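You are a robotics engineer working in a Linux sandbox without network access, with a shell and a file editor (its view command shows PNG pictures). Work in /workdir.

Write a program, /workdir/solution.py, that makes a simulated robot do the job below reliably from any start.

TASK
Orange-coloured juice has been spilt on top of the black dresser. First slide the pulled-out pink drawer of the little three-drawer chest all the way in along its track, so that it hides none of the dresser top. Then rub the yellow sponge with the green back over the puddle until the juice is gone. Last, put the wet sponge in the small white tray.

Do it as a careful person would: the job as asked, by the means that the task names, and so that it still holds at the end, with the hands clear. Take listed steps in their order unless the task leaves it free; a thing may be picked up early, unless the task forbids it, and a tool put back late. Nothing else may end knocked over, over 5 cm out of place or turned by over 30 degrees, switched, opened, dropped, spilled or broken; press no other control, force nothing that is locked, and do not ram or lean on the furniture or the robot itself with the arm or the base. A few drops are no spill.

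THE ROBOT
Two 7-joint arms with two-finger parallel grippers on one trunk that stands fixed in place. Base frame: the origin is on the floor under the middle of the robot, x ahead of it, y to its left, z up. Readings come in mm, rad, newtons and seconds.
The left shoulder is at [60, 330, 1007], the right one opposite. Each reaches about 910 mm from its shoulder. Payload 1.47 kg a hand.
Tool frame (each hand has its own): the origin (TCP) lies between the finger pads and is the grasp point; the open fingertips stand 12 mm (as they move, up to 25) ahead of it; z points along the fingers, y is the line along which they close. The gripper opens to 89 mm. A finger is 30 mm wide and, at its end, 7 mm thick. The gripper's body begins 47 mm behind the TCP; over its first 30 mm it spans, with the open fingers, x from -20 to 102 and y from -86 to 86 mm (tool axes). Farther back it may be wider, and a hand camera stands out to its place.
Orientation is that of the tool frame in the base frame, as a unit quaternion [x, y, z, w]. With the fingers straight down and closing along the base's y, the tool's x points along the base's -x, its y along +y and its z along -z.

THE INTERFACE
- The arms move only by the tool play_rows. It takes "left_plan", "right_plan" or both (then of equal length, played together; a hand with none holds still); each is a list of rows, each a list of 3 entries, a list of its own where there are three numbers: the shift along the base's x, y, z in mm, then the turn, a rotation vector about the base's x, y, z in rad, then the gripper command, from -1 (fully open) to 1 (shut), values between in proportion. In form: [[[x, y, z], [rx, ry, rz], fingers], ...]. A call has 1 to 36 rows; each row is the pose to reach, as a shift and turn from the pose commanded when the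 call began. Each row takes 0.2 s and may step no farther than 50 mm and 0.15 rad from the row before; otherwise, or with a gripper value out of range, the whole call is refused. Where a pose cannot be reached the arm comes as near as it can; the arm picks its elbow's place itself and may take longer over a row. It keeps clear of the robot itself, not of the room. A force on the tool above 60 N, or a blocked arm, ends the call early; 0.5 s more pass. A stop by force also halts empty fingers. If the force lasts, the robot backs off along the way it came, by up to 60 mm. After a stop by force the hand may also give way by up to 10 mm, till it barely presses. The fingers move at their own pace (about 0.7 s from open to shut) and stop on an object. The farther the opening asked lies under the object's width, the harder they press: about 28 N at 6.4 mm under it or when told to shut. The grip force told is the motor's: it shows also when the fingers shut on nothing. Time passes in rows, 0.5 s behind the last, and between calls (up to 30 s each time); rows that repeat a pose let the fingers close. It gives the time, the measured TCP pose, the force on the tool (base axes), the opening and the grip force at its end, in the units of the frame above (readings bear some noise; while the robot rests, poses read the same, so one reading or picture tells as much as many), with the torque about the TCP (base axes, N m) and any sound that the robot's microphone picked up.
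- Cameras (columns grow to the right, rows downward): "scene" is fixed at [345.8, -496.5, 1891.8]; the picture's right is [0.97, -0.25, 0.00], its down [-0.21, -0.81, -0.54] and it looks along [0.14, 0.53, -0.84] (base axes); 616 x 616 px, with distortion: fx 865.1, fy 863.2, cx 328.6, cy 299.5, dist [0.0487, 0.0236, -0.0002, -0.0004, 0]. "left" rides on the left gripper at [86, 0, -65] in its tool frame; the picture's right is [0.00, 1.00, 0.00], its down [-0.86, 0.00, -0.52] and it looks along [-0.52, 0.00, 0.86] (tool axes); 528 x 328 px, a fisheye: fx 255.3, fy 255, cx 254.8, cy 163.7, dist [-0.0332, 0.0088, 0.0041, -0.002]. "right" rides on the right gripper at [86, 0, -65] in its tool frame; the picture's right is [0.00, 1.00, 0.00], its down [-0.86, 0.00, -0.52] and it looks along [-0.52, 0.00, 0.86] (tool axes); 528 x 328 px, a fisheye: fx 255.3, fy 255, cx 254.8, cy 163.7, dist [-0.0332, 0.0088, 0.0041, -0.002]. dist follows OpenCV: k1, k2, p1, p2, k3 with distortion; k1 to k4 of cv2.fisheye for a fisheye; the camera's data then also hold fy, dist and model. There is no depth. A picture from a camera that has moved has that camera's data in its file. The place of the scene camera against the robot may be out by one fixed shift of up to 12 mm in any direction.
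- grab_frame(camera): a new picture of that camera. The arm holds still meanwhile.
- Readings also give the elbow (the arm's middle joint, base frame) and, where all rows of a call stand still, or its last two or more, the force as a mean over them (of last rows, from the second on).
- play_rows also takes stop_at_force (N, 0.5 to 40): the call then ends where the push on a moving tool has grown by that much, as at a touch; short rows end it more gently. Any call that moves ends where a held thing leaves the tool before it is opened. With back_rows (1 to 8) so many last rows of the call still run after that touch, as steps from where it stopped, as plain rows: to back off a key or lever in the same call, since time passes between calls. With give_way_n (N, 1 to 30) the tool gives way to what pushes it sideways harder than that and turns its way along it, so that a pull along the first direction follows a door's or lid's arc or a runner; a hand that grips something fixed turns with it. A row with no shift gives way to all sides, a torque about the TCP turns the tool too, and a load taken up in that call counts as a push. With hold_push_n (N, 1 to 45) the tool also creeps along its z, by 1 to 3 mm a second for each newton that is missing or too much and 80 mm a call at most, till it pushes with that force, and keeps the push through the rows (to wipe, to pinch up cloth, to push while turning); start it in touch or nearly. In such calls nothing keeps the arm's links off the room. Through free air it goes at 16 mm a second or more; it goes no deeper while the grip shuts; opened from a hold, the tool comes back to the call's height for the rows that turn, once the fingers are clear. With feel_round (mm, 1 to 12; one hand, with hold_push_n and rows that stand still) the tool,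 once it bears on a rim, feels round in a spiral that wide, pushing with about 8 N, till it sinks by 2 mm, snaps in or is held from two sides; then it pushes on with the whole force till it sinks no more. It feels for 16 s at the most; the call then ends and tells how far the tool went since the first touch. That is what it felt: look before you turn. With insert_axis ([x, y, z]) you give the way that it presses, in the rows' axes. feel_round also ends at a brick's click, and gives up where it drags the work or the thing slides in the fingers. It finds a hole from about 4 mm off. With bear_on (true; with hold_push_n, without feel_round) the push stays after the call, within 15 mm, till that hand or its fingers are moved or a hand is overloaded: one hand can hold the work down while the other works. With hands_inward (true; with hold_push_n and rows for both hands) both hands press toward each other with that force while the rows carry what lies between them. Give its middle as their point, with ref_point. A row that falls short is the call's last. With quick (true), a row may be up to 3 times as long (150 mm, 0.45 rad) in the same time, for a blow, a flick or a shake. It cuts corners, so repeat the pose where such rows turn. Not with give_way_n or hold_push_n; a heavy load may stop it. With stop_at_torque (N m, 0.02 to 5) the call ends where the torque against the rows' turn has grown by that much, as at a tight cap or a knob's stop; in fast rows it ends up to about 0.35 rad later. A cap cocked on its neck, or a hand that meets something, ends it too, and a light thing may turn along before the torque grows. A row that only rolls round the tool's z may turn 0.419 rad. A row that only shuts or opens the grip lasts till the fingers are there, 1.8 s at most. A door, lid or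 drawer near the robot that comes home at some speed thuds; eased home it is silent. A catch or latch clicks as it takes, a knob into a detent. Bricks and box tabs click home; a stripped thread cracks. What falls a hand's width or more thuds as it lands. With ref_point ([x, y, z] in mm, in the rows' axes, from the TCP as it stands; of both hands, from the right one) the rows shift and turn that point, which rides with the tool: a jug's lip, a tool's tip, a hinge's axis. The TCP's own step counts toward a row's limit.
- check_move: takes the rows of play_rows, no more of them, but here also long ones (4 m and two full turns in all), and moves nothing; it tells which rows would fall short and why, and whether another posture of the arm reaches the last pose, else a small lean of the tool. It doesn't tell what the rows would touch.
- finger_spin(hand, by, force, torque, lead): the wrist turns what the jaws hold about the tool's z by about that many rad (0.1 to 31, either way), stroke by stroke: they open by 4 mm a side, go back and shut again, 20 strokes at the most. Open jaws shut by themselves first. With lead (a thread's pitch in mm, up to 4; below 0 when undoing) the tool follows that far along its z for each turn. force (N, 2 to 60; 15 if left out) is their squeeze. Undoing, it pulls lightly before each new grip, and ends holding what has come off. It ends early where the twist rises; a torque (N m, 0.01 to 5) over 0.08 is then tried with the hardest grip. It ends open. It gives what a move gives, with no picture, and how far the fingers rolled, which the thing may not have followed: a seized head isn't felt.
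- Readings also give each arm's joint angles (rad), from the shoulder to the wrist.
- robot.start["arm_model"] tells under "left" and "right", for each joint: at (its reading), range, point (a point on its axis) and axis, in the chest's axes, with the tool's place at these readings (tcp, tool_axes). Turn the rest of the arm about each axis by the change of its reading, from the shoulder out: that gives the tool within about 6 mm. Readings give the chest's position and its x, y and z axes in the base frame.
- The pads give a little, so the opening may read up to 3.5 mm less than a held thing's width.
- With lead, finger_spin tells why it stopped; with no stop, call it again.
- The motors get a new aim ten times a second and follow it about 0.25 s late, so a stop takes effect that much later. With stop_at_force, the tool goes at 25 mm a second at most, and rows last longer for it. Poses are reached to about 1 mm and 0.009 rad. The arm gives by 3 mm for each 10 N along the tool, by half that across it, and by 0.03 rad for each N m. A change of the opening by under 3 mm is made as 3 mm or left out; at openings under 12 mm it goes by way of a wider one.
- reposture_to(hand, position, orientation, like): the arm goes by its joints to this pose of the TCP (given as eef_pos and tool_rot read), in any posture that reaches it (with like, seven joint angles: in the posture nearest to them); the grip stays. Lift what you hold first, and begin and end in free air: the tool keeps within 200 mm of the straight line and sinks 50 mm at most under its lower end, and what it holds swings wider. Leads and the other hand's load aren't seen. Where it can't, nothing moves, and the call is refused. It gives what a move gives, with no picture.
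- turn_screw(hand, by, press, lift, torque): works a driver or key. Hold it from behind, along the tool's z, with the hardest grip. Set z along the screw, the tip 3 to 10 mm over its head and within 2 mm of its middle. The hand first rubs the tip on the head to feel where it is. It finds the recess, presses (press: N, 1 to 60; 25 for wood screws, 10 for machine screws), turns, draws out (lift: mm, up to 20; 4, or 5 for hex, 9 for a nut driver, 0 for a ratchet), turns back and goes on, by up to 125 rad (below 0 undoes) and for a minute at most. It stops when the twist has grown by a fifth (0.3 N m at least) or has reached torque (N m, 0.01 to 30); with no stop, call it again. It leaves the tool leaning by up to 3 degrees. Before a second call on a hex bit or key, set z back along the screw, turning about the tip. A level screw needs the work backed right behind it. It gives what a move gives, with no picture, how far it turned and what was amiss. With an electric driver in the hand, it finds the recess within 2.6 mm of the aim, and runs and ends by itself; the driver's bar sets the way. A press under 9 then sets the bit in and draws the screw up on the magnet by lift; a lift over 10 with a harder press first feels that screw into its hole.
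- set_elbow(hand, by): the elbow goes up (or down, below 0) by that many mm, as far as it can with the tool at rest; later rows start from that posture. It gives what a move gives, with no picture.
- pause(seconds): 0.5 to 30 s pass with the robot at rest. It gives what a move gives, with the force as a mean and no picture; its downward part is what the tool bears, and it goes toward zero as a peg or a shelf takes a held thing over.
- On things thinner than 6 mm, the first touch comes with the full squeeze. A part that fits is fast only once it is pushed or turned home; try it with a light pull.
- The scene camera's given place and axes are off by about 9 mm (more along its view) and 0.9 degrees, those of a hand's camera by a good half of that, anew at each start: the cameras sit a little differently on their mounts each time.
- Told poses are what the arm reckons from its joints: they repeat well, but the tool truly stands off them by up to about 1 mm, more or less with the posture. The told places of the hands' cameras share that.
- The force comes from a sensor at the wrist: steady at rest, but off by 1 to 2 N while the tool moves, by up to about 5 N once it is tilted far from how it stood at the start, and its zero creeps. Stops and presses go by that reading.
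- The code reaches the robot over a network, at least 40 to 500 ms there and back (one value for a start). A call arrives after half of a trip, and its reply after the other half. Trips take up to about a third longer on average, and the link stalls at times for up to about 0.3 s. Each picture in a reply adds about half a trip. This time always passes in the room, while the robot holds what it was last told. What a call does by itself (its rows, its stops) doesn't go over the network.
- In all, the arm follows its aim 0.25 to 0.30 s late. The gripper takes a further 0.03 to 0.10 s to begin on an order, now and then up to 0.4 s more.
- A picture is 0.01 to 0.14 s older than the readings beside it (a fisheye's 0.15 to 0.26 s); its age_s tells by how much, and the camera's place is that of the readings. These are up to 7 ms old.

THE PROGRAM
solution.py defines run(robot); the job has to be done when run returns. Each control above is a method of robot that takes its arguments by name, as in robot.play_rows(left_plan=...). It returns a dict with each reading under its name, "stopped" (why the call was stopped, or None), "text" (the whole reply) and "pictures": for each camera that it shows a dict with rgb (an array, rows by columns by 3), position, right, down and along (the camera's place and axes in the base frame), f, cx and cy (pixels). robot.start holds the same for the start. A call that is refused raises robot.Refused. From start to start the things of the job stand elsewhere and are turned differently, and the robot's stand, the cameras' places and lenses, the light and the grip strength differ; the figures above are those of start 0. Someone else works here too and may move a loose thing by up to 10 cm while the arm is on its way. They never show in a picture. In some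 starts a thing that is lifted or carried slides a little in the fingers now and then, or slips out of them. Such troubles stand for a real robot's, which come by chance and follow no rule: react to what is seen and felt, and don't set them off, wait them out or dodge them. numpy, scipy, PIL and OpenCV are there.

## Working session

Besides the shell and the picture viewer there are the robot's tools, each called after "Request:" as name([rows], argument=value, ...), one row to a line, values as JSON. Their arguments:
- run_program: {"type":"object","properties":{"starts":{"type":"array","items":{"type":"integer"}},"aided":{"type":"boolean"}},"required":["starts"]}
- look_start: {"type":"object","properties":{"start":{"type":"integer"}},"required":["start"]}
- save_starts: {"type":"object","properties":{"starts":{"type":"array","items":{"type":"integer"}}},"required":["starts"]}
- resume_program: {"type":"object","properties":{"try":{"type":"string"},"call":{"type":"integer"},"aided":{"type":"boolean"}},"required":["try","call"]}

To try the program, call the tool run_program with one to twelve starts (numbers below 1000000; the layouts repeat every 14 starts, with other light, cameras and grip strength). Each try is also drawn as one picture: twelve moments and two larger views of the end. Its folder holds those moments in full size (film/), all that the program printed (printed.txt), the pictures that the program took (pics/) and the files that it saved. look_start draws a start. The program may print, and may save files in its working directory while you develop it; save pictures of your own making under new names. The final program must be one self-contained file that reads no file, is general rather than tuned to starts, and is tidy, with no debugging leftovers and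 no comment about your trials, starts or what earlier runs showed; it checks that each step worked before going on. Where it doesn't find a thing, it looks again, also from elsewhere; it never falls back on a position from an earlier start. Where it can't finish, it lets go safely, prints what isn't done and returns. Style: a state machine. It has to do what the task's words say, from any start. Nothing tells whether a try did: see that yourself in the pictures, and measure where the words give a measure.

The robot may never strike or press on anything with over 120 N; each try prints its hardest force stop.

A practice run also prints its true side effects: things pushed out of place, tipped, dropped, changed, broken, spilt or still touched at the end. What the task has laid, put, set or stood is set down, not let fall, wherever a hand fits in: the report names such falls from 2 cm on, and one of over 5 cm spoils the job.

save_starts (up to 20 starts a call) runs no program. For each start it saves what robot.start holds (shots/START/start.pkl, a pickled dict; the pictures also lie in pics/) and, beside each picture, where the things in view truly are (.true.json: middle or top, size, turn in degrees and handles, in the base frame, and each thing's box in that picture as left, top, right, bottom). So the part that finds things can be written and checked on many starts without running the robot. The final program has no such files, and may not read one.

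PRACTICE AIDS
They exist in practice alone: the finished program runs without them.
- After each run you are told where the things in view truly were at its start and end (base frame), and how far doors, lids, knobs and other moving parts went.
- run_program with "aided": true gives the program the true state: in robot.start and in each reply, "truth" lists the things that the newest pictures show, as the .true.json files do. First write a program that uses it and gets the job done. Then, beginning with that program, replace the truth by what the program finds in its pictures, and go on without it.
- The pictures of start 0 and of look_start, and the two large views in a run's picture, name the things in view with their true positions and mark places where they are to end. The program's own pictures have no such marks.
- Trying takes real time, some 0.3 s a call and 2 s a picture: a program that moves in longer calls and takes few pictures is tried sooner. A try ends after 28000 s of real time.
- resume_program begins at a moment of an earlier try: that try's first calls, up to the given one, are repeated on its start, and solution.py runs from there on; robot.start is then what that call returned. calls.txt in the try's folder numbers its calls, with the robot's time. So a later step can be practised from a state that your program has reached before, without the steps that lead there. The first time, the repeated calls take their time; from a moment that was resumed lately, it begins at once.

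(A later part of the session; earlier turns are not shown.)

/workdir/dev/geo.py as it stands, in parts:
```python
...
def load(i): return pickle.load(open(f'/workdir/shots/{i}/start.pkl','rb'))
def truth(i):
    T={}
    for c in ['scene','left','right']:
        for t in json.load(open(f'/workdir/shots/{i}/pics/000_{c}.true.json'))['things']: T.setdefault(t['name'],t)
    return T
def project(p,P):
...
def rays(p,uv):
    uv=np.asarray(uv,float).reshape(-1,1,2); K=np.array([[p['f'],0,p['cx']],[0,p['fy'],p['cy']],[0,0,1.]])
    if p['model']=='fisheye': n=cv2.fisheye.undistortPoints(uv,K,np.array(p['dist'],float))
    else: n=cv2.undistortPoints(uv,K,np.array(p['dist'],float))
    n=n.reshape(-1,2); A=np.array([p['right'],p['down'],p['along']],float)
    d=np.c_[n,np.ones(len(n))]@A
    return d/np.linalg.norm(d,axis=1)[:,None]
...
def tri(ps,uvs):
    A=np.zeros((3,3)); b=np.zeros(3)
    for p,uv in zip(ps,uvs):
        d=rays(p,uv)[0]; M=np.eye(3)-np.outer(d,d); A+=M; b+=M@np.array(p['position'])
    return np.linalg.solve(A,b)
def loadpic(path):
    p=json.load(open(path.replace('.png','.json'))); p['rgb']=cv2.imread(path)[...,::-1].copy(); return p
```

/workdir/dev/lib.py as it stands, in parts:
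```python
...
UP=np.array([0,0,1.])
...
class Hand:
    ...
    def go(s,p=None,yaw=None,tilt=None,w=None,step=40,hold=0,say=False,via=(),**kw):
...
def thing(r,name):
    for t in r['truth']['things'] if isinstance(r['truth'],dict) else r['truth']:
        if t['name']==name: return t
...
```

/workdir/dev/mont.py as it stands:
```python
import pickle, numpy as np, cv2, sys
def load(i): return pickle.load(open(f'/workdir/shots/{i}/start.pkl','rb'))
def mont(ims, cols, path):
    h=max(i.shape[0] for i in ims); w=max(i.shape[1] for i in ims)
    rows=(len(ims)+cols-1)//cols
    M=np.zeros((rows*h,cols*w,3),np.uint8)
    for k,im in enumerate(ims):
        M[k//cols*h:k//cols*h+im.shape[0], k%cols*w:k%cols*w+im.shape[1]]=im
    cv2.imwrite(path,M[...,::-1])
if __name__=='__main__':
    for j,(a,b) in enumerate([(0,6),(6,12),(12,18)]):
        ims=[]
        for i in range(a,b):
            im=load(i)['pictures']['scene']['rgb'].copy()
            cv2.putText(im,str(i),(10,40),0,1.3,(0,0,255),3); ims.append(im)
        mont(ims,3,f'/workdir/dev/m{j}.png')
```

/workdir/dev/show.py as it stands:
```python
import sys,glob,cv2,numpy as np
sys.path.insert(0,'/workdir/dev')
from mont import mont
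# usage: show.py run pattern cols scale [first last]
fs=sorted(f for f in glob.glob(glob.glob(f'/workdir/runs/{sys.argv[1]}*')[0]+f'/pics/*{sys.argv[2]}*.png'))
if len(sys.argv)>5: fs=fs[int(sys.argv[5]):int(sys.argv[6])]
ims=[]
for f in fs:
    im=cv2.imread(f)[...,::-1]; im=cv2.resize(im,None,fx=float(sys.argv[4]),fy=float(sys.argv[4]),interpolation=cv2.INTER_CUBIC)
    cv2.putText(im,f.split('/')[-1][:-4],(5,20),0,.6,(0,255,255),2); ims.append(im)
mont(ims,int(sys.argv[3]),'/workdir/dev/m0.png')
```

Request:
resume_program(try="005_start8", call=54, aided=true)

```text
start 8: the program ran to its end; ended at 111 s after 20 calls; force stops 0; side effects: bench sponge is still touched; picture: runs/006_start8/film.png
truly, at the start (base frame, mm): pink mini drawer middle [567.0, -229.0, 894.0], slid to 110.0 (shut 0.0, open 120.0); sponge middle [573.0, -18.0, 883.0]; drip tray middle [570.0, 175.0, 879.0], turned -7.0 degrees; lashes box middle [501.0, 323.0, 897.0], turned -72.0 degrees; hair oil bottle middle [580.0, -852.0, 1030.0], turned -160.0 degrees; hair serum bottle cap middle [747.0, 177.0, 1039.0], turned -92.0 degrees; cold cream jar lid middle [580.0, 388.0, 920.0], turned -85.0 degrees; body lotion bottle cap middle [744.0, -48.0, 1016.0], turned -87.0 degrees; musk box middle [753.0, 43.0, 964.0], turned -91.0 degrees; hair serum bottle middle [747.0, 177.0, 954.0], turned -92.0 degrees; hair clip jaw middle [517.0, -229.0, 887.0], turned to -0.0 degrees (shut 0.0, open 24.0); greeting cards box middle [566.0, -942.0, 1032.0], turned 173.0 degrees; cold cream jar middle [580.0, 388.0, 895.0], turned -85.0 degrees; hair clip middle [529.0, -228.0, 887.0], turned -82.0 degrees; gold choker middle [492.0, 426.0, 872.0], turned -90.0 degrees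; perfume bottle cap middle [685.0, 359.0, 983.0], turned -87.0 degrees
truly, at the end (base frame, mm): pink mini drawer middle [686.0, -228.0, 894.0], slid to -0.0 (shut 0.0, open 120.0); sponge middle [481.0, -75.0, 939.0]; drip tray middle [570.0, 175.0, 879.0], turned -7.0 degrees; hair clip jaw middle [637.0, -228.0, 887.0], turned to -0.0 degrees (shut 0.0, open 24.0); hair clip middle [649.0, -227.0, 887.0], turned -82.0 degrees; blue mini drawer middle [686.0, -228.0, 967.0], slid to 0.0 (shut 0.0, open 120.0); body lotion bottle middle [744.0, -48.0, 942.0], turned -87.0 degrees; green mini drawer middle [686.0, -228.0, 1040.0], slid to 0.0 (shut 0.0, open 120.0); body lotion bottle cap middle [744.0, -48.0, 1016.0], turned -87.0 degrees; mini drawer chest middle [704.0, -228.0, 980.0], turned -90.0 degrees; musk box middle [753.0, 43.0, 964.0], turned -91.0 degrees; receipt pad middle [702.0, -228.0, 1093.0], turned -83.0 degrees; hairpin tin middle [701.0, -224.0, 1117.0], turned -94.0 degrees; hair clip jaw middle [672.0, -224.0, 1160.0], turned to -0.0 degrees (shut 0.0, open 24.0); hair clip middle [684.0, -223.0, 1160.0], turned -78.0 degrees; hairpin tin lid middle [701.0, -224.0, 1146.0], turned to -0.0 degrees (shut 0.0, open 110.0)
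truly, parts that move: pink mini drawer slides from 0 (shut) to 120 (open) mm: 110 at the start, -0 to 110 on the way, -0 at the end; hair clip jaw turns from 0 (shut) to 24 (open) degrees: -0 at the start, -0 to -0 on the way, -0 at the end; hair clip jaw turns from 0 (shut) to 24 (open) degrees: -0 at the start, -0 to -0 on the way, -0 at the end; hair clip jaw turns from 0 (shut) to 24 (open) degrees: -0 at the start, -0 to -0 on the way, -0 at the end; green mini drawer slides from 0 (shut) to 120 (open) mm: 0 at the start, 0 to 0 on the way, 0 at the end; hairpin tin lid turns from 0 (shut) to 110 (open) degrees: -0 at the start, -0 to -0 on the way, -0 at the end; blue mini drawer slides from 0 (shut) to 120 (open) mm: 0 at the start, 0 to 0 on the way, 0 at the end; hair clip jaw turns from 0 (shut) to 24 (open) degrees: -0 at the start, -0 to -0 on the way, -0 at the end
lbow', 'right_eef_pos', 'right_tool_rot', 'right_ft_force', 'right_wrist_torque', 'right_gripper_width', 'right_grasp_force', 'right_joint angles', 'right_elbow', "left joints allow a turn about the tool's z of", 'chest position', 'chest axes', 'truth', 'pictures', 'arm_model']
['stopped', 'text', 'time_s', 'left_eef_pos', 'left_tool_rot', 'left_ft_force', 'left_wrist_torque', 'left_gripper_width', 'left_grasp_force', 'left_joint angles', 'left_elbow', 'right_eef_pos', 'right_tool_rot', 'right_ft_force', 'right_wrist_torque', 'right_gripper_width', 'right_grasp_force', 'right_joint angles', 'right_elbow', "left joints allow a turn about the tool's z of", 'chest position', 'chest axes', 'truth', 'pictures', 'arm_model']
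l 82.6 aim [477.4 -69.1 967. ] at [476.7 -70.2 966.5] re 0.005 F [ 0.5 -0.5 -0.6] w 38.1 6.0 q [ 0.4  0.1  0.4  2.1 -0.1  0.5  0. ]  
l 84.7 aim [507.7 -98.8 902. ] at [ 507.7 -100.5  907.1] re 0.005 F [-2.1  2.2  5.3] w 39.1 8.4 q [ 0.5  0.3  0.3  2.  -0.2  0.4  0.1]  
l 88.2 aim [507.7 -98.8 902. ] at [ 507.3 -103.4  906.4] re 0.011 F [ 1.1 -3.5  3.6] w 38.8 8.0 q [ 0.5  0.3  0.3  2.  -0.2  0.4  0.1]  
l 89.6 aim [477.4 -69.1 967. ] at [477.  -70.5 966.5] re 0.005 F [ 0.2 -0.4 -0.9] w 38.1 6.7 q [ 0.4  0.1  0.4  2.1 -0.1  0.5  0. ]  
l 91.4 aim [507.7 -98.8 902. ] at [ 507.4 -100.9  906.8] re 0.005 F [-2.1  2.5  5.9] w 39.1 8.7 q [ 0.5  0.3  0.3  2.  -0.2  0.4  0.1]  
l 95.0 aim [507.7 -98.8 902. ] at [ 507.8 -104.   906.1] re 0.011 F [ 0.5 -3.5  4.4] w 38.8 7.6 q [ 0.5  0.3  0.3  2.  -0.2  0.4  0.1]  
l 96.4 aim [477.4 -69.1 967. ] at [476.5 -70.1 966.6] re 0.005 F [ 0.2 -0.6 -0.5] w 38.1 6.9 q [ 0.4  0.1  0.4  2.1 -0.1  0.5  0. ]  
l 98.2 aim [507.7 -98.8 902. ] at [ 507.1 -100.1  906.8] re 0.005 F [-1.8  1.6  5.8] w 39.1 8.6 q [ 0.5  0.3  0.3  2.  -0.2  0.4  0.1]  
l 101.7 aim [507.7 -98.8 902. ] at [ 507.6 -103.3  906.6] re 0.011 F [ 0.4 -3.6  3.6] w 38.8 7.8 q [ 0.5  0.3  0.3  2.  -0.2  0.4  0.1]  
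l 103.2 aim [477.4 -69.1 967. ] at [477.2 -69.9 966.6] re 0.004 F [ 0.5 -0.3 -0.8] w 38.1 6.6 q [ 0.4  0.1  0.4  2.1 -0.1  0.5  0. ]  
l 105.0 aim [507.7 -98.8 902. ] at [ 507.5 -100.4  906.8] re 0.005 F [-1.8  2.3  6. ] w 39.1 8.9 q [ 0.5  0.3  0.3  2.  -0.2  0.4  0.1]  
l 108.5 aim [507.7 -98.8 902. ] at [ 507.5 -103.5  906.3] re 0.011 F [ 0.9 -3.3  4. ] w 38.8 8.6 q [ 0.5  0.3  0.3  2.  -0.2  0.4  0.1]  
l 110.0 aim [477.4 -69.1 967. ] at [476.7 -70.7 966.8] re 0.005 F [ 0.8 -0.4 -0.9] w 38.1 6.2 q [ 0.4  0.1  0.4  2.1 -0.1  0.5  0. ]
```

```bash
cd /workdir; ls runs runs/006*/pics | head -60;  python3 dev/show.py 006 left 3 1.2 -6 100
```

```text
runs:
002_start15
003_start15
004_start15
005_start8
006_start8

runs/006_start8/pics:
070_left.json
070_left.png
071_scene.json
071_scene.png
076_left.json
076_left.png
081_left.json
081_left.png
086_left.json
086_left.png
091_left.json
091_left.png
092_scene.json
092_scene.png
```

View /workdir/dev/m0.png

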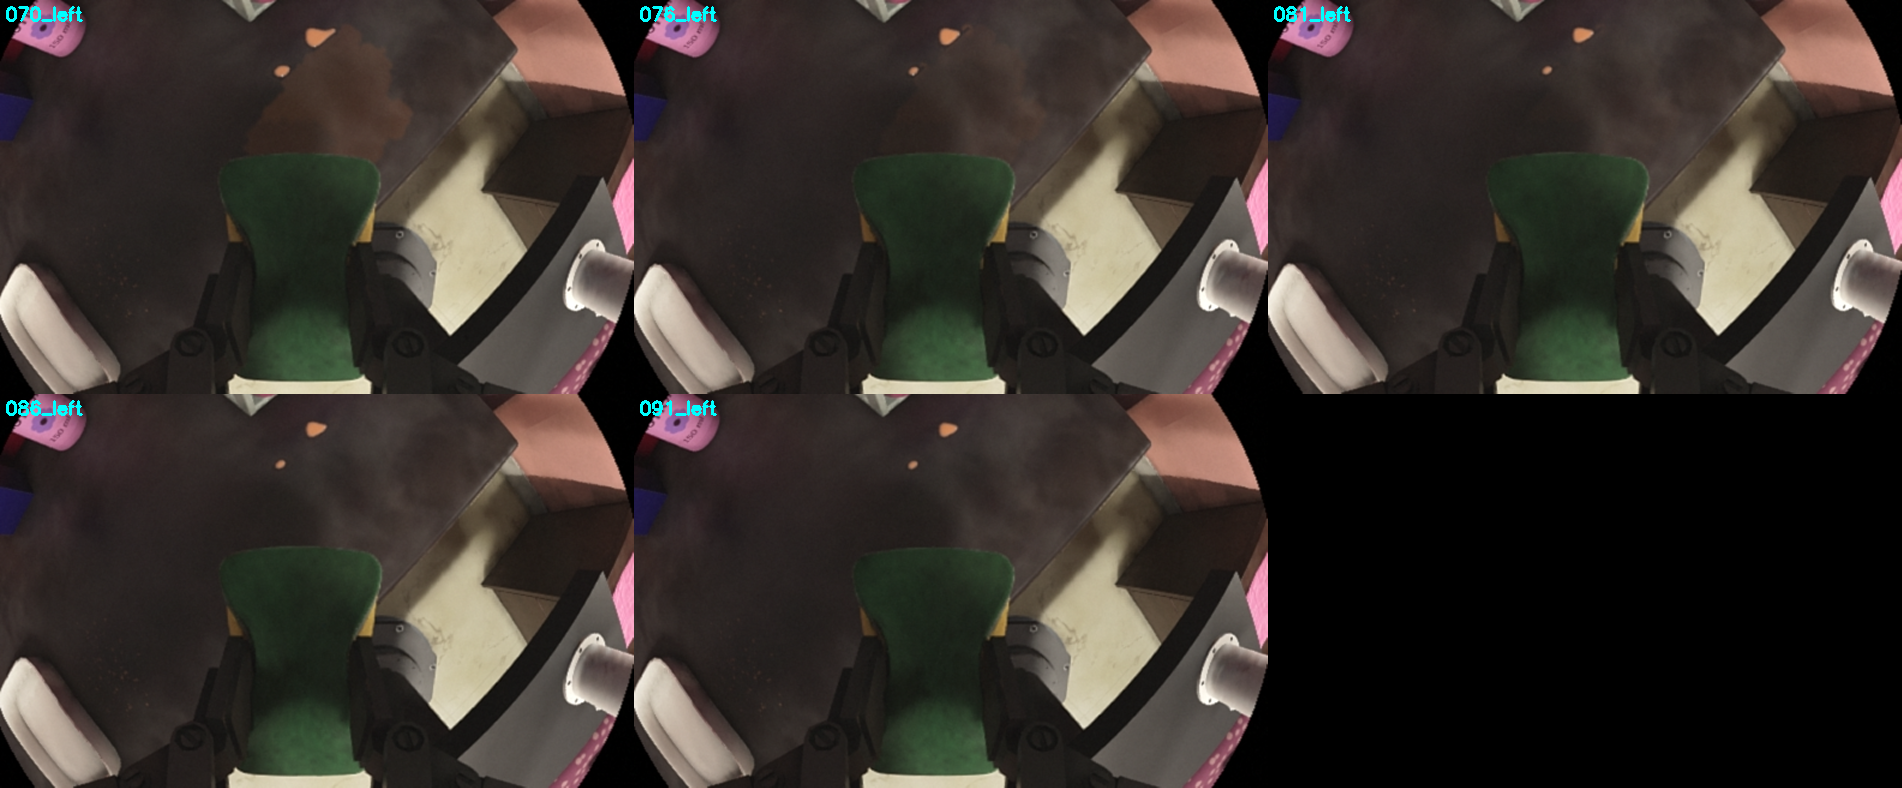

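```bash
cd /workdir; cat >> dev/geo.py <<'E'
def ortho(p,org,ax,z,a0,a1,l0,l1,s=1.,grid=0):
    # rows: depth decreasing (far at top), cols: lateral decreasing (left at left)
    lat=np.array([-ax[1],ax[0],0]); A,Lx=np.meshgrid(np.arange(a1,a0,-s),np.arange(l1,l0,-s),indexing='ij')
    P=np.array([org[0],org[1],z])+A[...,None]*ax+Lx[...,None]*lat
    uv=project(p,P).astype(np.float32); im=cv2.remap(p['rgb'],uv[...,0],uv[...,1],cv2.INTER_LINEAR)
    if grid:
        for a in range(int(np.ceil(a0/grid))*grid,a1,grid):
            y=int((a1-a)/s); im[y:y+1,::3]=(0,255,255); cv2.putText(im,str(a),(0,y),0,.35,(0,255,255))
        for l in range(int(np.ceil(l0/grid))*grid,l1,grid):
            x=int((l1-l)/s); im[::3,x:x+1]=(0,255,255); cv2.putText(im,str(l),(x,10),0,.35,(0,255,255))
    return im
E
python3 -c "
import sys; sys.path.insert(0,'dev')
from geo import *
from mont import mont
ims=[]
for f in ['005_start8/pics/027_right','005_start8/pics/034_left','005_start8/pics/036_left','005_start8/pics/065_left','006_start8/pics/070_left','006_start8/pics/091_left']:
    ims.append(ortho(loadpic('runs/'+f+'.png'),[589,-228],np.array([1,.01,0]),867,-170,70,-100,200,.5,20))
mont(ims,3,'dev/m0.png')
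"
```

```text
(no output)
```

View /workdir/dev/m0.png

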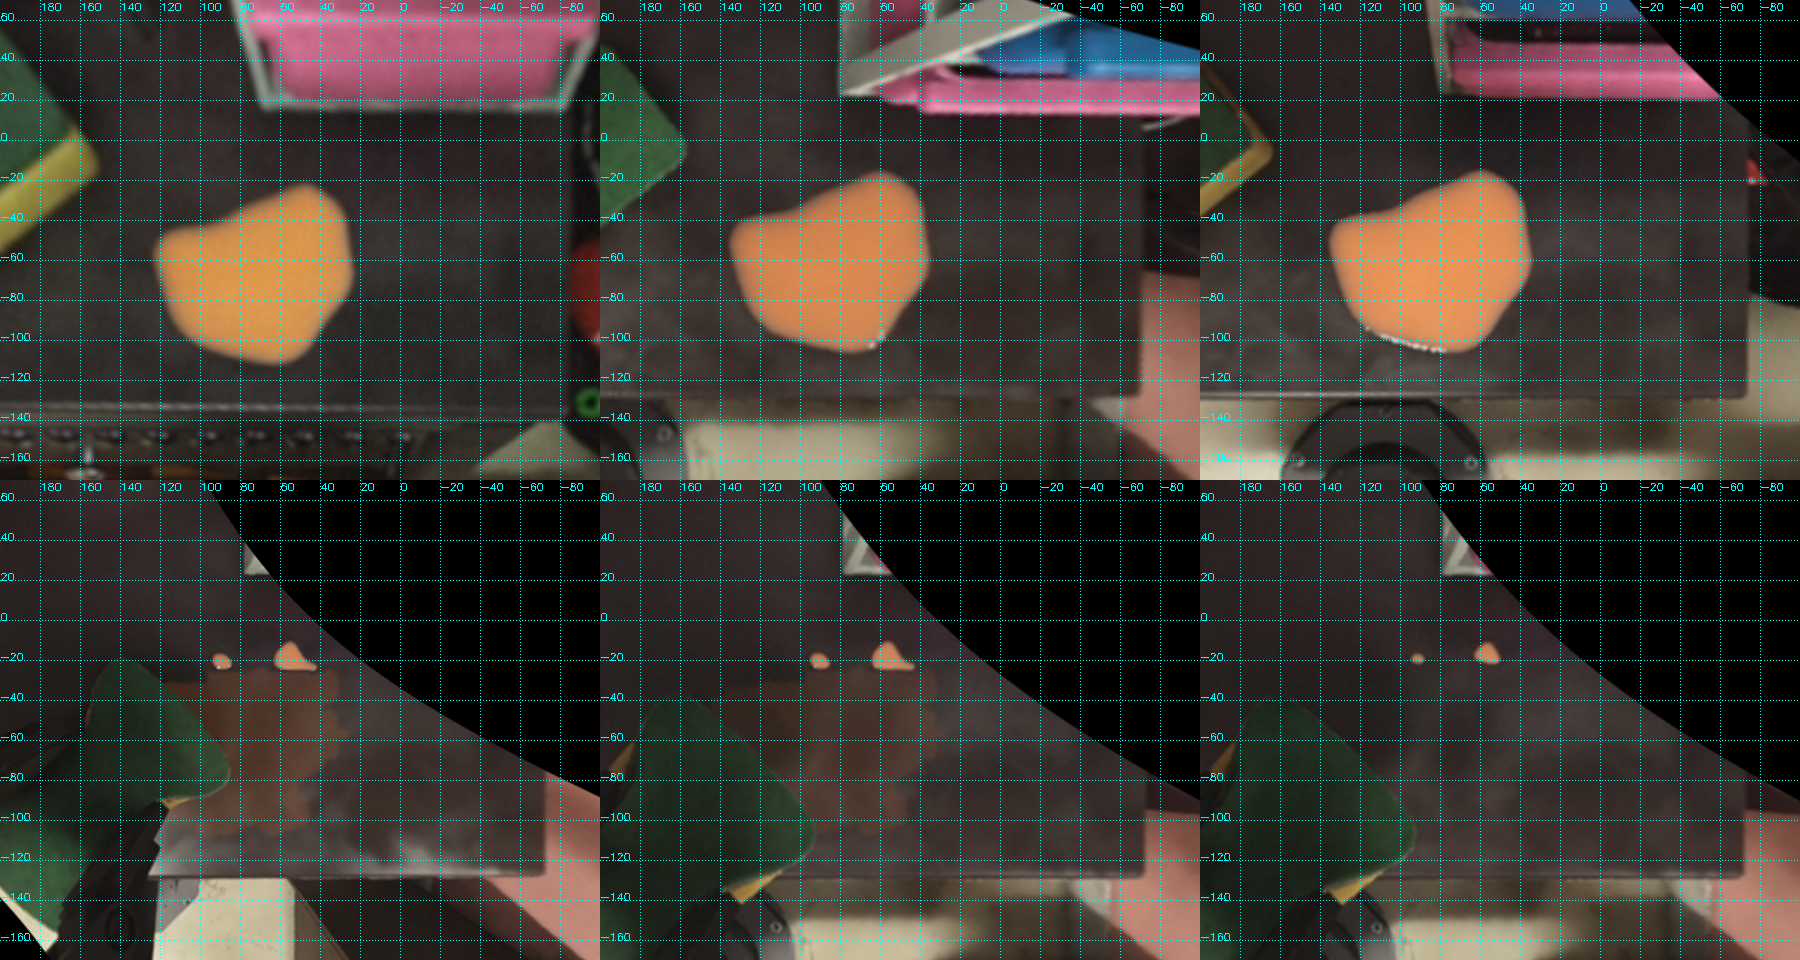

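Request:
save_starts(starts=[20,21,22,23,24,25,26,27,28,29,30,31,32,33,34,35,36,37,38,39])

```text
shots/20: start.pkl, pics/000_scene.true.json, pics/000_right.true.json, pics/000_left.true.json
shots/21: start.pkl, pics/000_scene.true.json, pics/000_right.true.json, pics/000_left.true.json
shots/22: start.pkl, pics/000_scene.true.json, pics/000_right.true.json, pics/000_left.true.json
shots/23: start.pkl, pics/000_scene.true.json, pics/000_right.true.json, pics/000_left.true.json
shots/24: start.pkl, pics/000_scene.true.json, pics/000_right.true.json, pics/000_left.true.json
shots/25: start.pkl, pics/000_scene.true.json, pics/000_right.true.json, pics/000_left.true.json
shots/26: start.pkl, pics/000_scene.true.json, pics/000_right.true.json, pics/000_left.true.json
shots/27: start.pkl, pics/000_scene.true.json, pics/000_right.true.json, pics/000_left.true.json
shots/28: start.pkl, pics/000_scene.true.json, pics/000_right.true.json, pics/000_left.true.json
shots/29: start.pkl, pics/000_scene.true.json, pics/000_right.true.json, pics/000_left.true.json
shots/30: start.pkl, pics/000_scene.true.json, pics/000_right.true.json, pics/000_left.true.json
shots/31: start.pkl, pics/000_scene.true.json, pics/000_right.true.json, pics/000_left.true.json
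shots/32: start.pkl, pics/000_scene.true.json, pics/000_right.true.json, pics/000_left.true.json
shots/33: start.pkl, pics/000_scene.true.json, pics/000_right.true.json, pics/000_left.true.json
shots/34: start.pkl, pics/000_scene.true.json, pics/000_right.true.json, pics/000_left.true.json
shots/35: start.pkl, pics/000_scene.true.json, pics/000_right.true.json, pics/000_left.true.json
shots/36: start.pkl, pics/000_scene.true.json, pics/000_right.true.json, pics/000_left.true.json
shots/37: start.pkl, pics/000_scene.true.json, pics/000_right.true.json, pics/000_left.true.json
shots/38: start.pkl, pics/000_scene.true.json, pics/000_right.true.json, pics/000_left.true.json
shots/39: start.pkl, pics/000_scene.true.json, pics/000_right.true.json, pics/000_left.true.json
```

Request:
save_starts(starts=[40,41,42,43,44,45,46,47,48,49,50,51,52,53,54,55,56,57,58,59])

```text
shots/40: start.pkl, pics/000_scene.true.json, pics/000_right.true.json, pics/000_left.true.json
shots/41: start.pkl, pics/000_scene.true.json, pics/000_right.true.json, pics/000_left.true.json
shots/42: start.pkl, pics/000_scene.true.json, pics/000_right.true.json, pics/000_left.true.json
shots/43: start.pkl, pics/000_scene.true.json, pics/000_right.true.json, pics/000_left.true.json
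shots/44: start.pkl, pics/000_scene.true.json, pics/000_right.true.json, pics/000_left.true.json
shots/45: start.pkl, pics/000_scene.true.json, pics/000_right.true.json, pics/000_left.true.json
shots/46: start.pkl, pics/000_scene.true.json, pics/000_right.true.json, pics/000_left.true.json
shots/47: start.pkl, pics/000_scene.true.json, pics/000_right.true.json, pics/000_left.true.json
shots/48: start.pkl, pics/000_scene.true.json, pics/000_right.true.json, pics/000_left.true.json
shots/49: start.pkl, pics/000_scene.true.json, pics/000_right.true.json, pics/000_left.true.json
shots/50: start.pkl, pics/000_scene.true.json, pics/000_right.true.json, pics/000_left.true.json
shots/51: start.pkl, pics/000_scene.true.json, pics/000_right.true.json, pics/000_left.true.json
shots/52: start.pkl, pics/000_scene.true.json, pics/000_right.true.json, pics/000_left.true.json
shots/53: start.pkl, pics/000_scene.true.json, pics/000_right.true.json, pics/000_left.true.json
shots/54: start.pkl, pics/000_scene.true.json, pics/000_right.true.json, pics/000_left.true.json
shots/55: start.pkl, pics/000_scene.true.json, pics/000_right.true.json, pics/000_left.true.json
shots/56: start.pkl, pics/000_scene.true.json, pics/000_right.true.json, pics/000_left.true.json
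shots/57: start.pkl, pics/000_scene.true.json, pics/000_right.true.json, pics/000_left.true.json
shots/58: start.pkl, pics/000_scene.true.json, pics/000_right.true.json, pics/000_left.true.json
shots/59: start.pkl, pics/000_scene.true.json, pics/000_right.true.json, pics/000_left.true.json
```

Request:
save_starts(starts=[60,61,62,63,64,65,66,67,68,69,70,71,72,73,74,75,76,77,78,79])

```text
shots/60: start.pkl, pics/000_scene.true.json, pics/000_right.true.json, pics/000_left.true.json
shots/61: start.pkl, pics/000_scene.true.json, pics/000_right.true.json, pics/000_left.true.json
shots/62: start.pkl, pics/000_scene.true.json, pics/000_right.true.json, pics/000_left.true.json
shots/63: start.pkl, pics/000_scene.true.json, pics/000_right.true.json, pics/000_left.true.json
shots/64: start.pkl, pics/000_scene.true.json, pics/000_right.true.json, pics/000_left.true.json
shots/65: start.pkl, pics/000_scene.true.json, pics/000_right.true.json, pics/000_left.true.json
shots/66: start.pkl, pics/000_scene.true.json, pics/000_right.true.json, pics/000_left.true.json
shots/67: start.pkl, pics/000_scene.true.json, pics/000_right.true.json, pics/000_left.true.json
shots/68: start.pkl, pics/000_scene.true.json, pics/000_right.true.json, pics/000_left.true.json
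shots/69: start.pkl, pics/000_scene.true.json, pics/000_right.true.json, pics/000_left.true.json
shots/70: start.pkl, pics/000_scene.true.json, pics/000_right.true.json, pics/000_left.true.json
shots/71: start.pkl, pics/000_scene.true.json, pics/000_right.true.json, pics/000_left.true.json
shots/72: start.pkl, pics/000_scene.true.json, pics/000_right.true.json, pics/000_left.true.json
shots/73: start.pkl, pics/000_scene.true.json, pics/000_right.true.json, pics/000_left.true.json
shots/74: start.pkl, pics/000_scene.true.json, pics/000_right.true.json, pics/000_left.true.json
shots/75: start.pkl, pics/000_scene.true.json, pics/000_right.true.json, pics/000_left.true.json
shots/76: start.pkl, pics/000_scene.true.json, pics/000_right.true.json, pics/000_left.true.json
shots/77: start.pkl, pics/000_scene.true.json, pics/000_right.true.json, pics/000_left.true.json
shots/78: start.pkl, pics/000_scene.true.json, pics/000_right.true.json, pics/000_left.true.json
shots/79: start.pkl, pics/000_scene.true.json, pics/000_right.true.json, pics/000_left.true.json
```

Request:
save_starts(starts=[80,81,82,83,84,85,86,87,88,89,90,91,92,93,94,95,96,97,98,99])

```text
shots/80: start.pkl, pics/000_scene.true.json, pics/000_right.true.json, pics/000_left.true.json
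shots/81: start.pkl, pics/000_scene.true.json, pics/000_right.true.json, pics/000_left.true.json
shots/82: start.pkl, pics/000_scene.true.json, pics/000_right.true.json, pics/000_left.true.json
shots/83: start.pkl, pics/000_scene.true.json, pics/000_right.true.json, pics/000_left.true.json
shots/84: start.pkl, pics/000_scene.true.json, pics/000_right.true.json, pics/000_left.true.json
shots/85: start.pkl, pics/000_scene.true.json, pics/000_right.true.json, pics/000_left.true.json
shots/86: start.pkl, pics/000_scene.true.json, pics/000_right.true.json, pics/000_left.true.json
shots/87: start.pkl, pics/000_scene.true.json, pics/000_right.true.json, pics/000_left.true.json
shots/88: start.pkl, pics/000_scene.true.json, pics/000_right.true.json, pics/000_left.true.json
shots/89: start.pkl, pics/000_scene.true.json, pics/000_right.true.json, pics/000_left.true.json
shots/90: start.pkl, pics/000_scene.true.json, pics/000_right.true.json, pics/000_left.true.json
shots/91: start.pkl, pics/000_scene.true.json, pics/000_right.true.json, pics/000_left.true.json
shots/92: start.pkl, pics/000_scene.true.json, pics/000_right.true.json, pics/000_left.true.json
shots/93: start.pkl, pics/000_scene.true.json, pics/000_right.true.json, pics/000_left.true.json
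shots/94: start.pkl, pics/000_scene.true.json, pics/000_right.true.json, pics/000_left.true.json
shots/95: start.pkl, pics/000_scene.true.json, pics/000_right.true.json, pics/000_left.true.json
shots/96: start.pkl, pics/000_scene.true.json, pics/000_right.true.json, pics/000_left.true.json
shots/97: start.pkl, pics/000_scene.true.json, pics/000_right.true.json, pics/000_left.true.json
shots/98: start.pkl, pics/000_scene.true.json, pics/000_right.true.json, pics/000_left.true.json
shots/99: start.pkl, pics/000_scene.true.json, pics/000_right.true.json, pics/000_left.true.json
```

```bash
cd /workdir; cat >> dev/geo.py <<'E'
def frame(T):
    d=T['pink mini drawer']; h=np.array(d['handles'][0]); ax=-np.array(d['axis']); ax/=np.linalg.norm(ax); lat=np.array([-ax[1],ax[0],0])
    z0=h[2]-59; o=h+ax*d['now']; o[2]=z0
    return o,ax,lat,d['now']
E
cat > dev/col.py <<'E'
import sys; sys.path.insert(0,'dev')
from geo import *
import matplotlib
E
python3 -c "import matplotlib; print(matplotlib.__version__)"; cat > dev/col.py <<'E'
import sys; sys.path.insert(0,'dev')
from geo import *
np.set_printoptions(precision=2,suppress=True,linewidth=200)
res={}; LP=[];RP=[];Z=[]
for i in range(100):
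    s=load(i); T=truth(i); o,ax,lat,now=frame(T); up=np.array([0,0,1.])
    LP.append(s['left_eef_pos']+[s['left_joint angles'][6]]); RP.append(s['right_eef_pos']+[s['right_joint angles'][6]]); Z.append(o)
    pts={'sponge':np.array(T['sponge']['centre'])+up*15,'tray':np.array(T['drip tray']['centre']),'pink':o-ax*(now-35)+lat*66+up*35,'pinkfront':o-ax*(now-6)+up*30,'blue':o+ax*6+up*100,'green':o+ax*6+up*175,'juice':o-ax*65+lat*105,'table':o-ax*30+lat*320}
    for c in ['left','right','scene']:
        p=s['pictures'][c]; hsv=cv2.cvtColor(cv2.blur(p['rgb'],(3,3)).astype(np.float32)/255,cv2.COLOR_RGB2HSV)
        for k,P in pts.items():
            u,v=project(p,P).round().astype(int)
            if c=='scene' and k in('sponge','tray'):
                t=[t for t in json.load(open(f'shots/{i}/pics/000_scene.true.json'))['things'] if t['name'].endswith(k)]
                if not t or 'box' not in t[0]: print('not in scene',i,k); continue
                b=t[0]['box']; u,v=(b[0]+b[2])//2,(b[1]+b[3])//2
            if 0<=u<hsv.shape[1] and 0<=v<hsv.shape[0]: res.setdefault((c,k),[]).append(hsv[v,u])
want={'sponge':125,'pink':335,'pinkfront':335,'blue':215,'green':145,'juice':28}
for (c,k),v in sorted(res.items(),key=lambda a:a[0][::-1]):
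    v=np.array(v); n=len(v)
    if k in want:
        v[:,0]=(v[:,0]-want[k]+180)%360-180+want[k]; v=v[(abs(v[:,0]-want[k])<50)&(v[:,1]>.25)&(v[:,2]>(.35 if k[0] in 'pj' else .12))]
    if len(v)>3: print(k,c,len(v),'/',n,'H',np.percentile(v[:,0],[0,5,50,95,100]).round(),'S',np.percentile(v[:,1],[0,5,50,95,100]),'V',np.percentile(v[:,2],[0,5,50,95,100]))
LP=np.array(LP);RP=np.array(RP); print(LP.min(0),LP.max(0),RP.min(0),RP.max(0),np.min(Z,0),np.max(Z,0)); print(np.sort(LP[:,1]).round()); print(np.sort(RP[:,1]).round())
E
python3 dev/col.py
```

```text
blue left 86 / 100 H [204. 208. 214. 220. 229.] S [0.31 0.52 0.68 0.75 0.81] V [0.27 0.45 0.55 0.68 0.77]
blue right 99 / 100 H [206. 208. 213. 219. 221.] S [0.61 0.64 0.7  0.76 0.79] V [0.44 0.46 0.57 0.69 0.73]
blue scene 50 / 100 H [188. 195. 212. 233. 262.] S [0.33 0.45 0.62 0.79 0.81] V [0.18 0.26 0.5  0.69 0.94]
green left 75 / 98 H [118. 129. 138. 148. 154.] S [0.31 0.42 0.49 0.56 0.58] V [0.36 0.52 0.6  0.73 0.78]
green right 75 / 77 H [128. 130. 139. 148. 156.] S [0.4  0.44 0.51 0.56 0.6 ] V [0.5  0.51 0.6  0.76 0.79]
green scene 61 / 100 H [127. 132. 142. 162. 192.] S [0.34 0.36 0.49 0.58 0.63] V [0.14 0.29 0.58 0.74 0.98]
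juice left 94 / 100 H [19. 23. 30. 38. 39.] S [0.47 0.51 0.62 0.76 0.83] V [0.36 0.63 0.76 0.94 1.  ]
juice right 90 / 99 H [-21. -18.  27.  36.  41.] S [0.37 0.42 0.59 0.75 0.79] V [0.53 0.64 0.79 0.95 0.99]
juice scene 95 / 100 H [19. 23. 31. 39. 46.] S [0.43 0.51 0.64 0.78 0.82] V [0.39 0.58 0.74 0.96 1.  ]
pink left 93 / 100 H [329. 335. 345. 355. 367.] S [0.43 0.45 0.51 0.57 0.62] V [0.4  0.48 0.65 0.81 0.89]
pink right 90 / 98 H [321. 330. 343. 359. 383.] S [0.29 0.36 0.45 0.61 0.64] V [0.35 0.41 0.74 0.96 1.  ]
pink scene 58 / 100 H [335. 337. 347. 381. 384.] S [0.34 0.38 0.49 0.61 0.64] V [0.36 0.41 0.64 0.84 0.99]
pinkfront left 100 / 100 H [330. 334. 343. 351. 355.] S [0.35 0.41 0.48 0.55 0.58] V [0.51 0.63 0.76 0.91 0.96]
pinkfront right 100 / 100 H [331. 333. 343. 351. 354.] S [0.34 0.41 0.49 0.56 0.57] V [0.52 0.61 0.77 0.94 0.98]
pinkfront scene 49 / 100 H [323. 330. 341. 350. 354.] S [0.26 0.29 0.43 0.51 0.58] V [0.38 0.42 0.8  0.94 0.99]
sponge left 88 / 100 H [ 85.  97. 113. 131. 142.] S [0.25 0.27 0.32 0.4  0.49] V [0.2  0.23 0.3  0.41 0.48]
sponge right 38 / 98 H [ 75.  83. 109. 135. 137.] S [0.25 0.25 0.29 0.38 0.43] V [0.2  0.22 0.33 0.42 0.49]
sponge scene 100 / 100 H [104. 109. 120. 134. 140.] S [0.26 0.32 0.39 0.47 0.54] V [0.16 0.2  0.26 0.37 0.5 ]
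table left 100 / 100 H [  0.   0.  20.  35. 351.] S [0.1  0.13 0.25 0.33 0.41] V [0.15 0.15 0.2  0.59 0.74]
table right 98 / 98 H [  0.   5.  22.  62. 354.] S [0.07 0.1  0.21 0.29 0.38] V [0.13 0.15 0.22 0.39 0.54]
table scene 100 / 100 H [  0.   4.  23.  47. 350.] S [0.06 0.12 0.21 0.32 0.42] V [0.1  0.13 0.19 0.63 0.68]
tray left 100 / 100 H [  3.  12.  36. 311. 354.] S [0.01 0.03 0.11 0.19 0.23] V [0.69 0.73 0.85 1.   1.  ]
tray right 90 / 90 H [  0.   6.  33. 268. 355.] S [0.   0.03 0.13 0.2  0.25] V [0.17 0.69 0.85 0.99 1.  ]
tray scene 100 / 100 H [  0.   7.  33. 153. 355.] S [0.   0.04 0.13 0.22 0.25] V [0.52 0.69 0.86 1.   1.  ]
[ 318.1    28.7  1053.5    -2.79] [ 400.9   232.7  1191.5    -2.31] [ 283.9  -662.2  1071.4    -2.57] [ 456.5  -101.   1189.3     2.43] [ 588.99 -292.1   863.  ] [ 684.35 -101.02  878.  ]
[ 29.  32.  38.  38.  60.  66.  68.  69.  69.  70.  73.  74.  75.  76.  78.  78.  79.  83.  83.  84.  84.  84.  90.  91.  92.  92.  93.  93.  93.  95.  98.  99.  99. 100. 101. 103. 104. 104. 105.
 105. 105. 105. 106. 108. 108. 109. 110. 110. 111. 112. 112. 112. 113. 115. 115. 116. 116. 116. 117. 118. 118. 121. 122. 123. 124. 124. 126. 127. 127. 127. 128. 129. 129. 130. 130. 131. 132. 132.
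 133. 135. 137. 141. 143. 144. 145. 146. 147. 151. 157. 157. 158. 158. 159. 163. 171. 173. 175. 185. 232. 233.]
[-662. -662. -662. -661. -660. -651. -649. -647. -641. -641. -640. -633. -633. -633. -630. -630. -630. -630. -627. -627. -627. -626. -626. -608. -608. -608. -608. -608. -602. -602. -602. -602. -299.
 -298. -296. -296. -287. -274. -272. -270. -265. -260. -258. -255. -253. -251. -248. -246. -244. -242. -242. -241. -241. -238. -236. -234. -232. -227. -225. -225. -224. -222. -221. -221. -219. -217.
 -214. -214. -214. -212. -208. -207. -207. -206. -201. -197. -196. -191. -191. -191. -190. -190. -184. -184. -182. -176. -175. -175. -174. -171. -164. -163. -162. -154. -149. -146. -132. -129. -119.
 -101.]Traceback (most recent call last):
  File "<string>", line 1, in <module>
    import matplotlib; print(matplotlib.__version__)
    ^^^^^^^^^^^^^^^^^
ModuleNotFoundError: No module named 'matplotlib'
```

```bash
cd /workdir; cat > dev/t1.py <<'E'
import sys; sys.path.insert(0,'dev')
from geo import *
from scipy import ndimage
from mont import mont
np.set_printoptions(precision=1,suppress=True,linewidth=200)
def hue_mask(hsv,hue,spread,sat,val):
    h,s,v=np.moveaxis(hsv,-1,0)
    return (abs((h-hue+180)%360-180)<spread)&(s>sat[0])&(s<sat[1])&(v>val)
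def blobs(mask,least):
    lab,n=ndimage.label(ndimage.binary_opening(mask))
    sizes=np.bincount(lab.ravel()); return [lab==k for k in range(1,n+1) if sizes[k]>=least]
def near(m,r): return cv2.dilate(m.astype(np.uint8),np.ones((2*r+1,2*r+1),np.uint8))>0
def find(p):
    hsv=cv2.cvtColor(cv2.GaussianBlur(p['rgb'].astype(np.float32)/255,(0,0),.7),cv2.COLOR_RGB2HSV)
    pink=hue_mask(hsv,343,23,(.25,.7),.3); blue=hue_mask(hsv,213,17,(.45,1.1),.25); green=hue_mask(hsv,142,20,(.33,1.1),.35)
    B=blobs(blue,60); 
    if not B: return None,None
    g=near(green,14); pk=near(pink,14)
    b=max(B,key=lambda b:min((b&g).sum(),(b&pk).sum()))
    if min((b&g).sum(),(b&pk).sum())<10: return None,None
    nb=near(b,14)
    P=blobs(pink,150)
    if not P: return None,None
    a=max(P,key=lambda a:(a&nb).sum()*np.sqrt(a.sum()))
    return (a,b) if (a&nb).any() else (None,None)
bad=[];E=[]
for i in range(100):
    s=load(i); T=truth(i); o,ax,lat,now=frame(T); c=o-ax*(now-45)+[0,0,35]
    ps=[];uv=[]
    for cam in ['scene','left','right']:
        p=s['pictures'][cam]; a,b=find(p)
        if a is None: e=None
        else:
            v,u=ndimage.center_of_mass(a); d=rays(p,[u,v])[0]; w=c-p['position']; e=np.linalg.norm(w-d*(w@d)); ps.append(p); uv.append([u,v])
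        if e is None or e>45:
            print(i,cam,e); im=p['rgb'].copy()
            if a is not None: im[a]=(255,255,0); im[b]=(0,255,255)
            bad.append(cv2.resize(im,None,fx=.6,fy=.6))
    if len(ps)>=2: E.append(tri(ps,uv)-c)
E=np.array(E); print(len(E),E.mean(0),E.std(0),E.min(0),E.max(0))
if bad: mont(bad[:20],5,'dev/m0.png')
E
python3 dev/t1.py
python3 -c "
import sys; sys.path.insert(0,'dev')
from geo import *
from mont import mont
ims=[];i2=[]
for f in ['070','076','081','086','091']:
    im=ortho(loadpic('runs/006_start8/pics/'+f+'_left.png'),[589,-228],np.array([1,.01,0]),867,-140,20,-20,160,.5).astype(np.float32)
    g=np.log(cv2.GaussianBlur(im,(0,0),4)+5); t=(g[...,0]+g[...,1])/2-g[...,2]; t2=g[...,0]-g[...,2]
    ims.append(cv2.applyColorMap(np.clip((t-np.median(t))*640+64,0,255).astype(np.uint8),cv2.COLORMAP_JET)[...,::-1]); i2.append(cv2.applyColorMap(np.clip((t2-np.median(t2))*640+64,0,255).astype(np.uint8),cv2.COLORMAP_JET)[...,::-1])
    print(f,t[130:200,140:220].mean()-np.median(t),t2[130:200,140:220].mean()-np.median(t2))
mont(ims+i2,5,'dev/m1.png')
"
```

```text
1 left None
15 left None
15 right None
23 scene 45.158066057524934
24 left None
24 right None
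29 left None
29 right None
32 right None
43 left None
46 right None
50 right None
52 left 471.54640403790296
62 right None
63 right None
66 left None
71 right None
73 right None
80 left None
85 left None
94 right None
95 right None
99 left None
97 [12.4 -3.8 -1. ] [23.1  8.8 33.4] [-198.7  -21.2  -23.5] [ 32.7  43.4 317. ]
070 0.14293459 0.24242091
076 0.033183634 0.08897695
081 0.012872487 0.04574877
086 -0.0013485551 0.013412967
091 -0.0010993779 0.012478054
```

View /workdir/dev/m1.png

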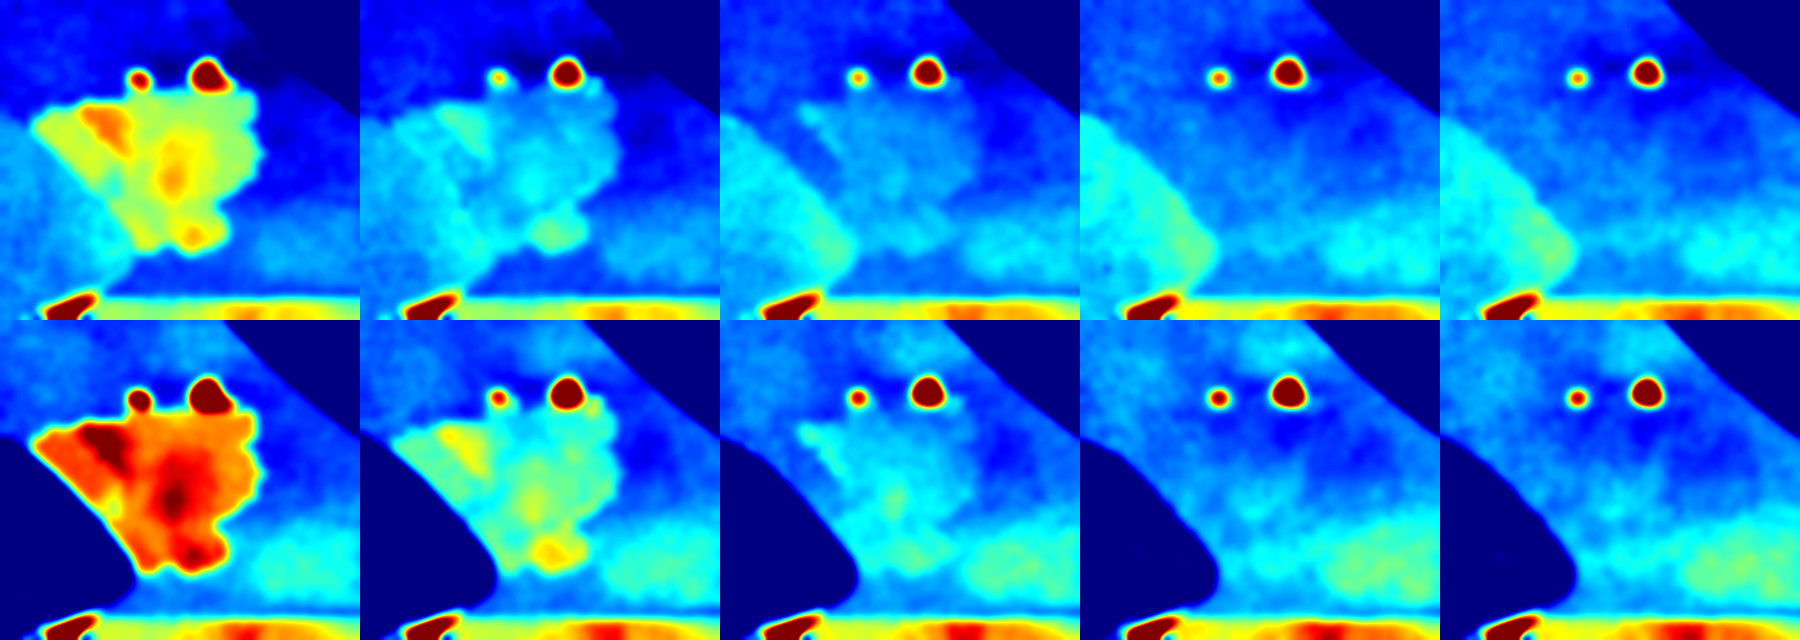

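```bash
cd /workdir; cat dev/lib.py > solution.py; cat >> solution.py <<'E'
def run(robot):
    s=robot.start; L=Hand(robot,'left'); R=Hand(robot,'right'); G=lambda c: robot.grab_frame(camera=c)
    d=thing(robot.start,'pink mini drawer'); ax=-np.array(d['axis']); ax/=np.linalg.norm(ax); lat=np.cross(UP,ax)
    h=np.array(d['handles'][0]); yaw=np.degrees(np.arctan2(ax[1],ax[0])); z0=h[2]-59; shut=h+ax*d['now']
    P=lambda a,l,z: np.r_[(shut+ax*a+lat*l)[:2],z0+z]
    now=d['now']
    R.go(P(-now-150,0,235),yaw+170,-18); G('right')
    R.go(P(-now-15,0,215),yaw+170,-15); G('right')
    R.go([330,-430,1130],tilt=0)
    L.go([400,130,1130],-20,25)
    L.go(P(-100,310,235),-10,30); G('left')
    if abs(now-110)<.5:
        L.go(P(-20,250,260),-20,75)
        for w in (89,72,38,0): L.go(w=w,hold=3); G('scene')
E
```

```text
(no output)
```

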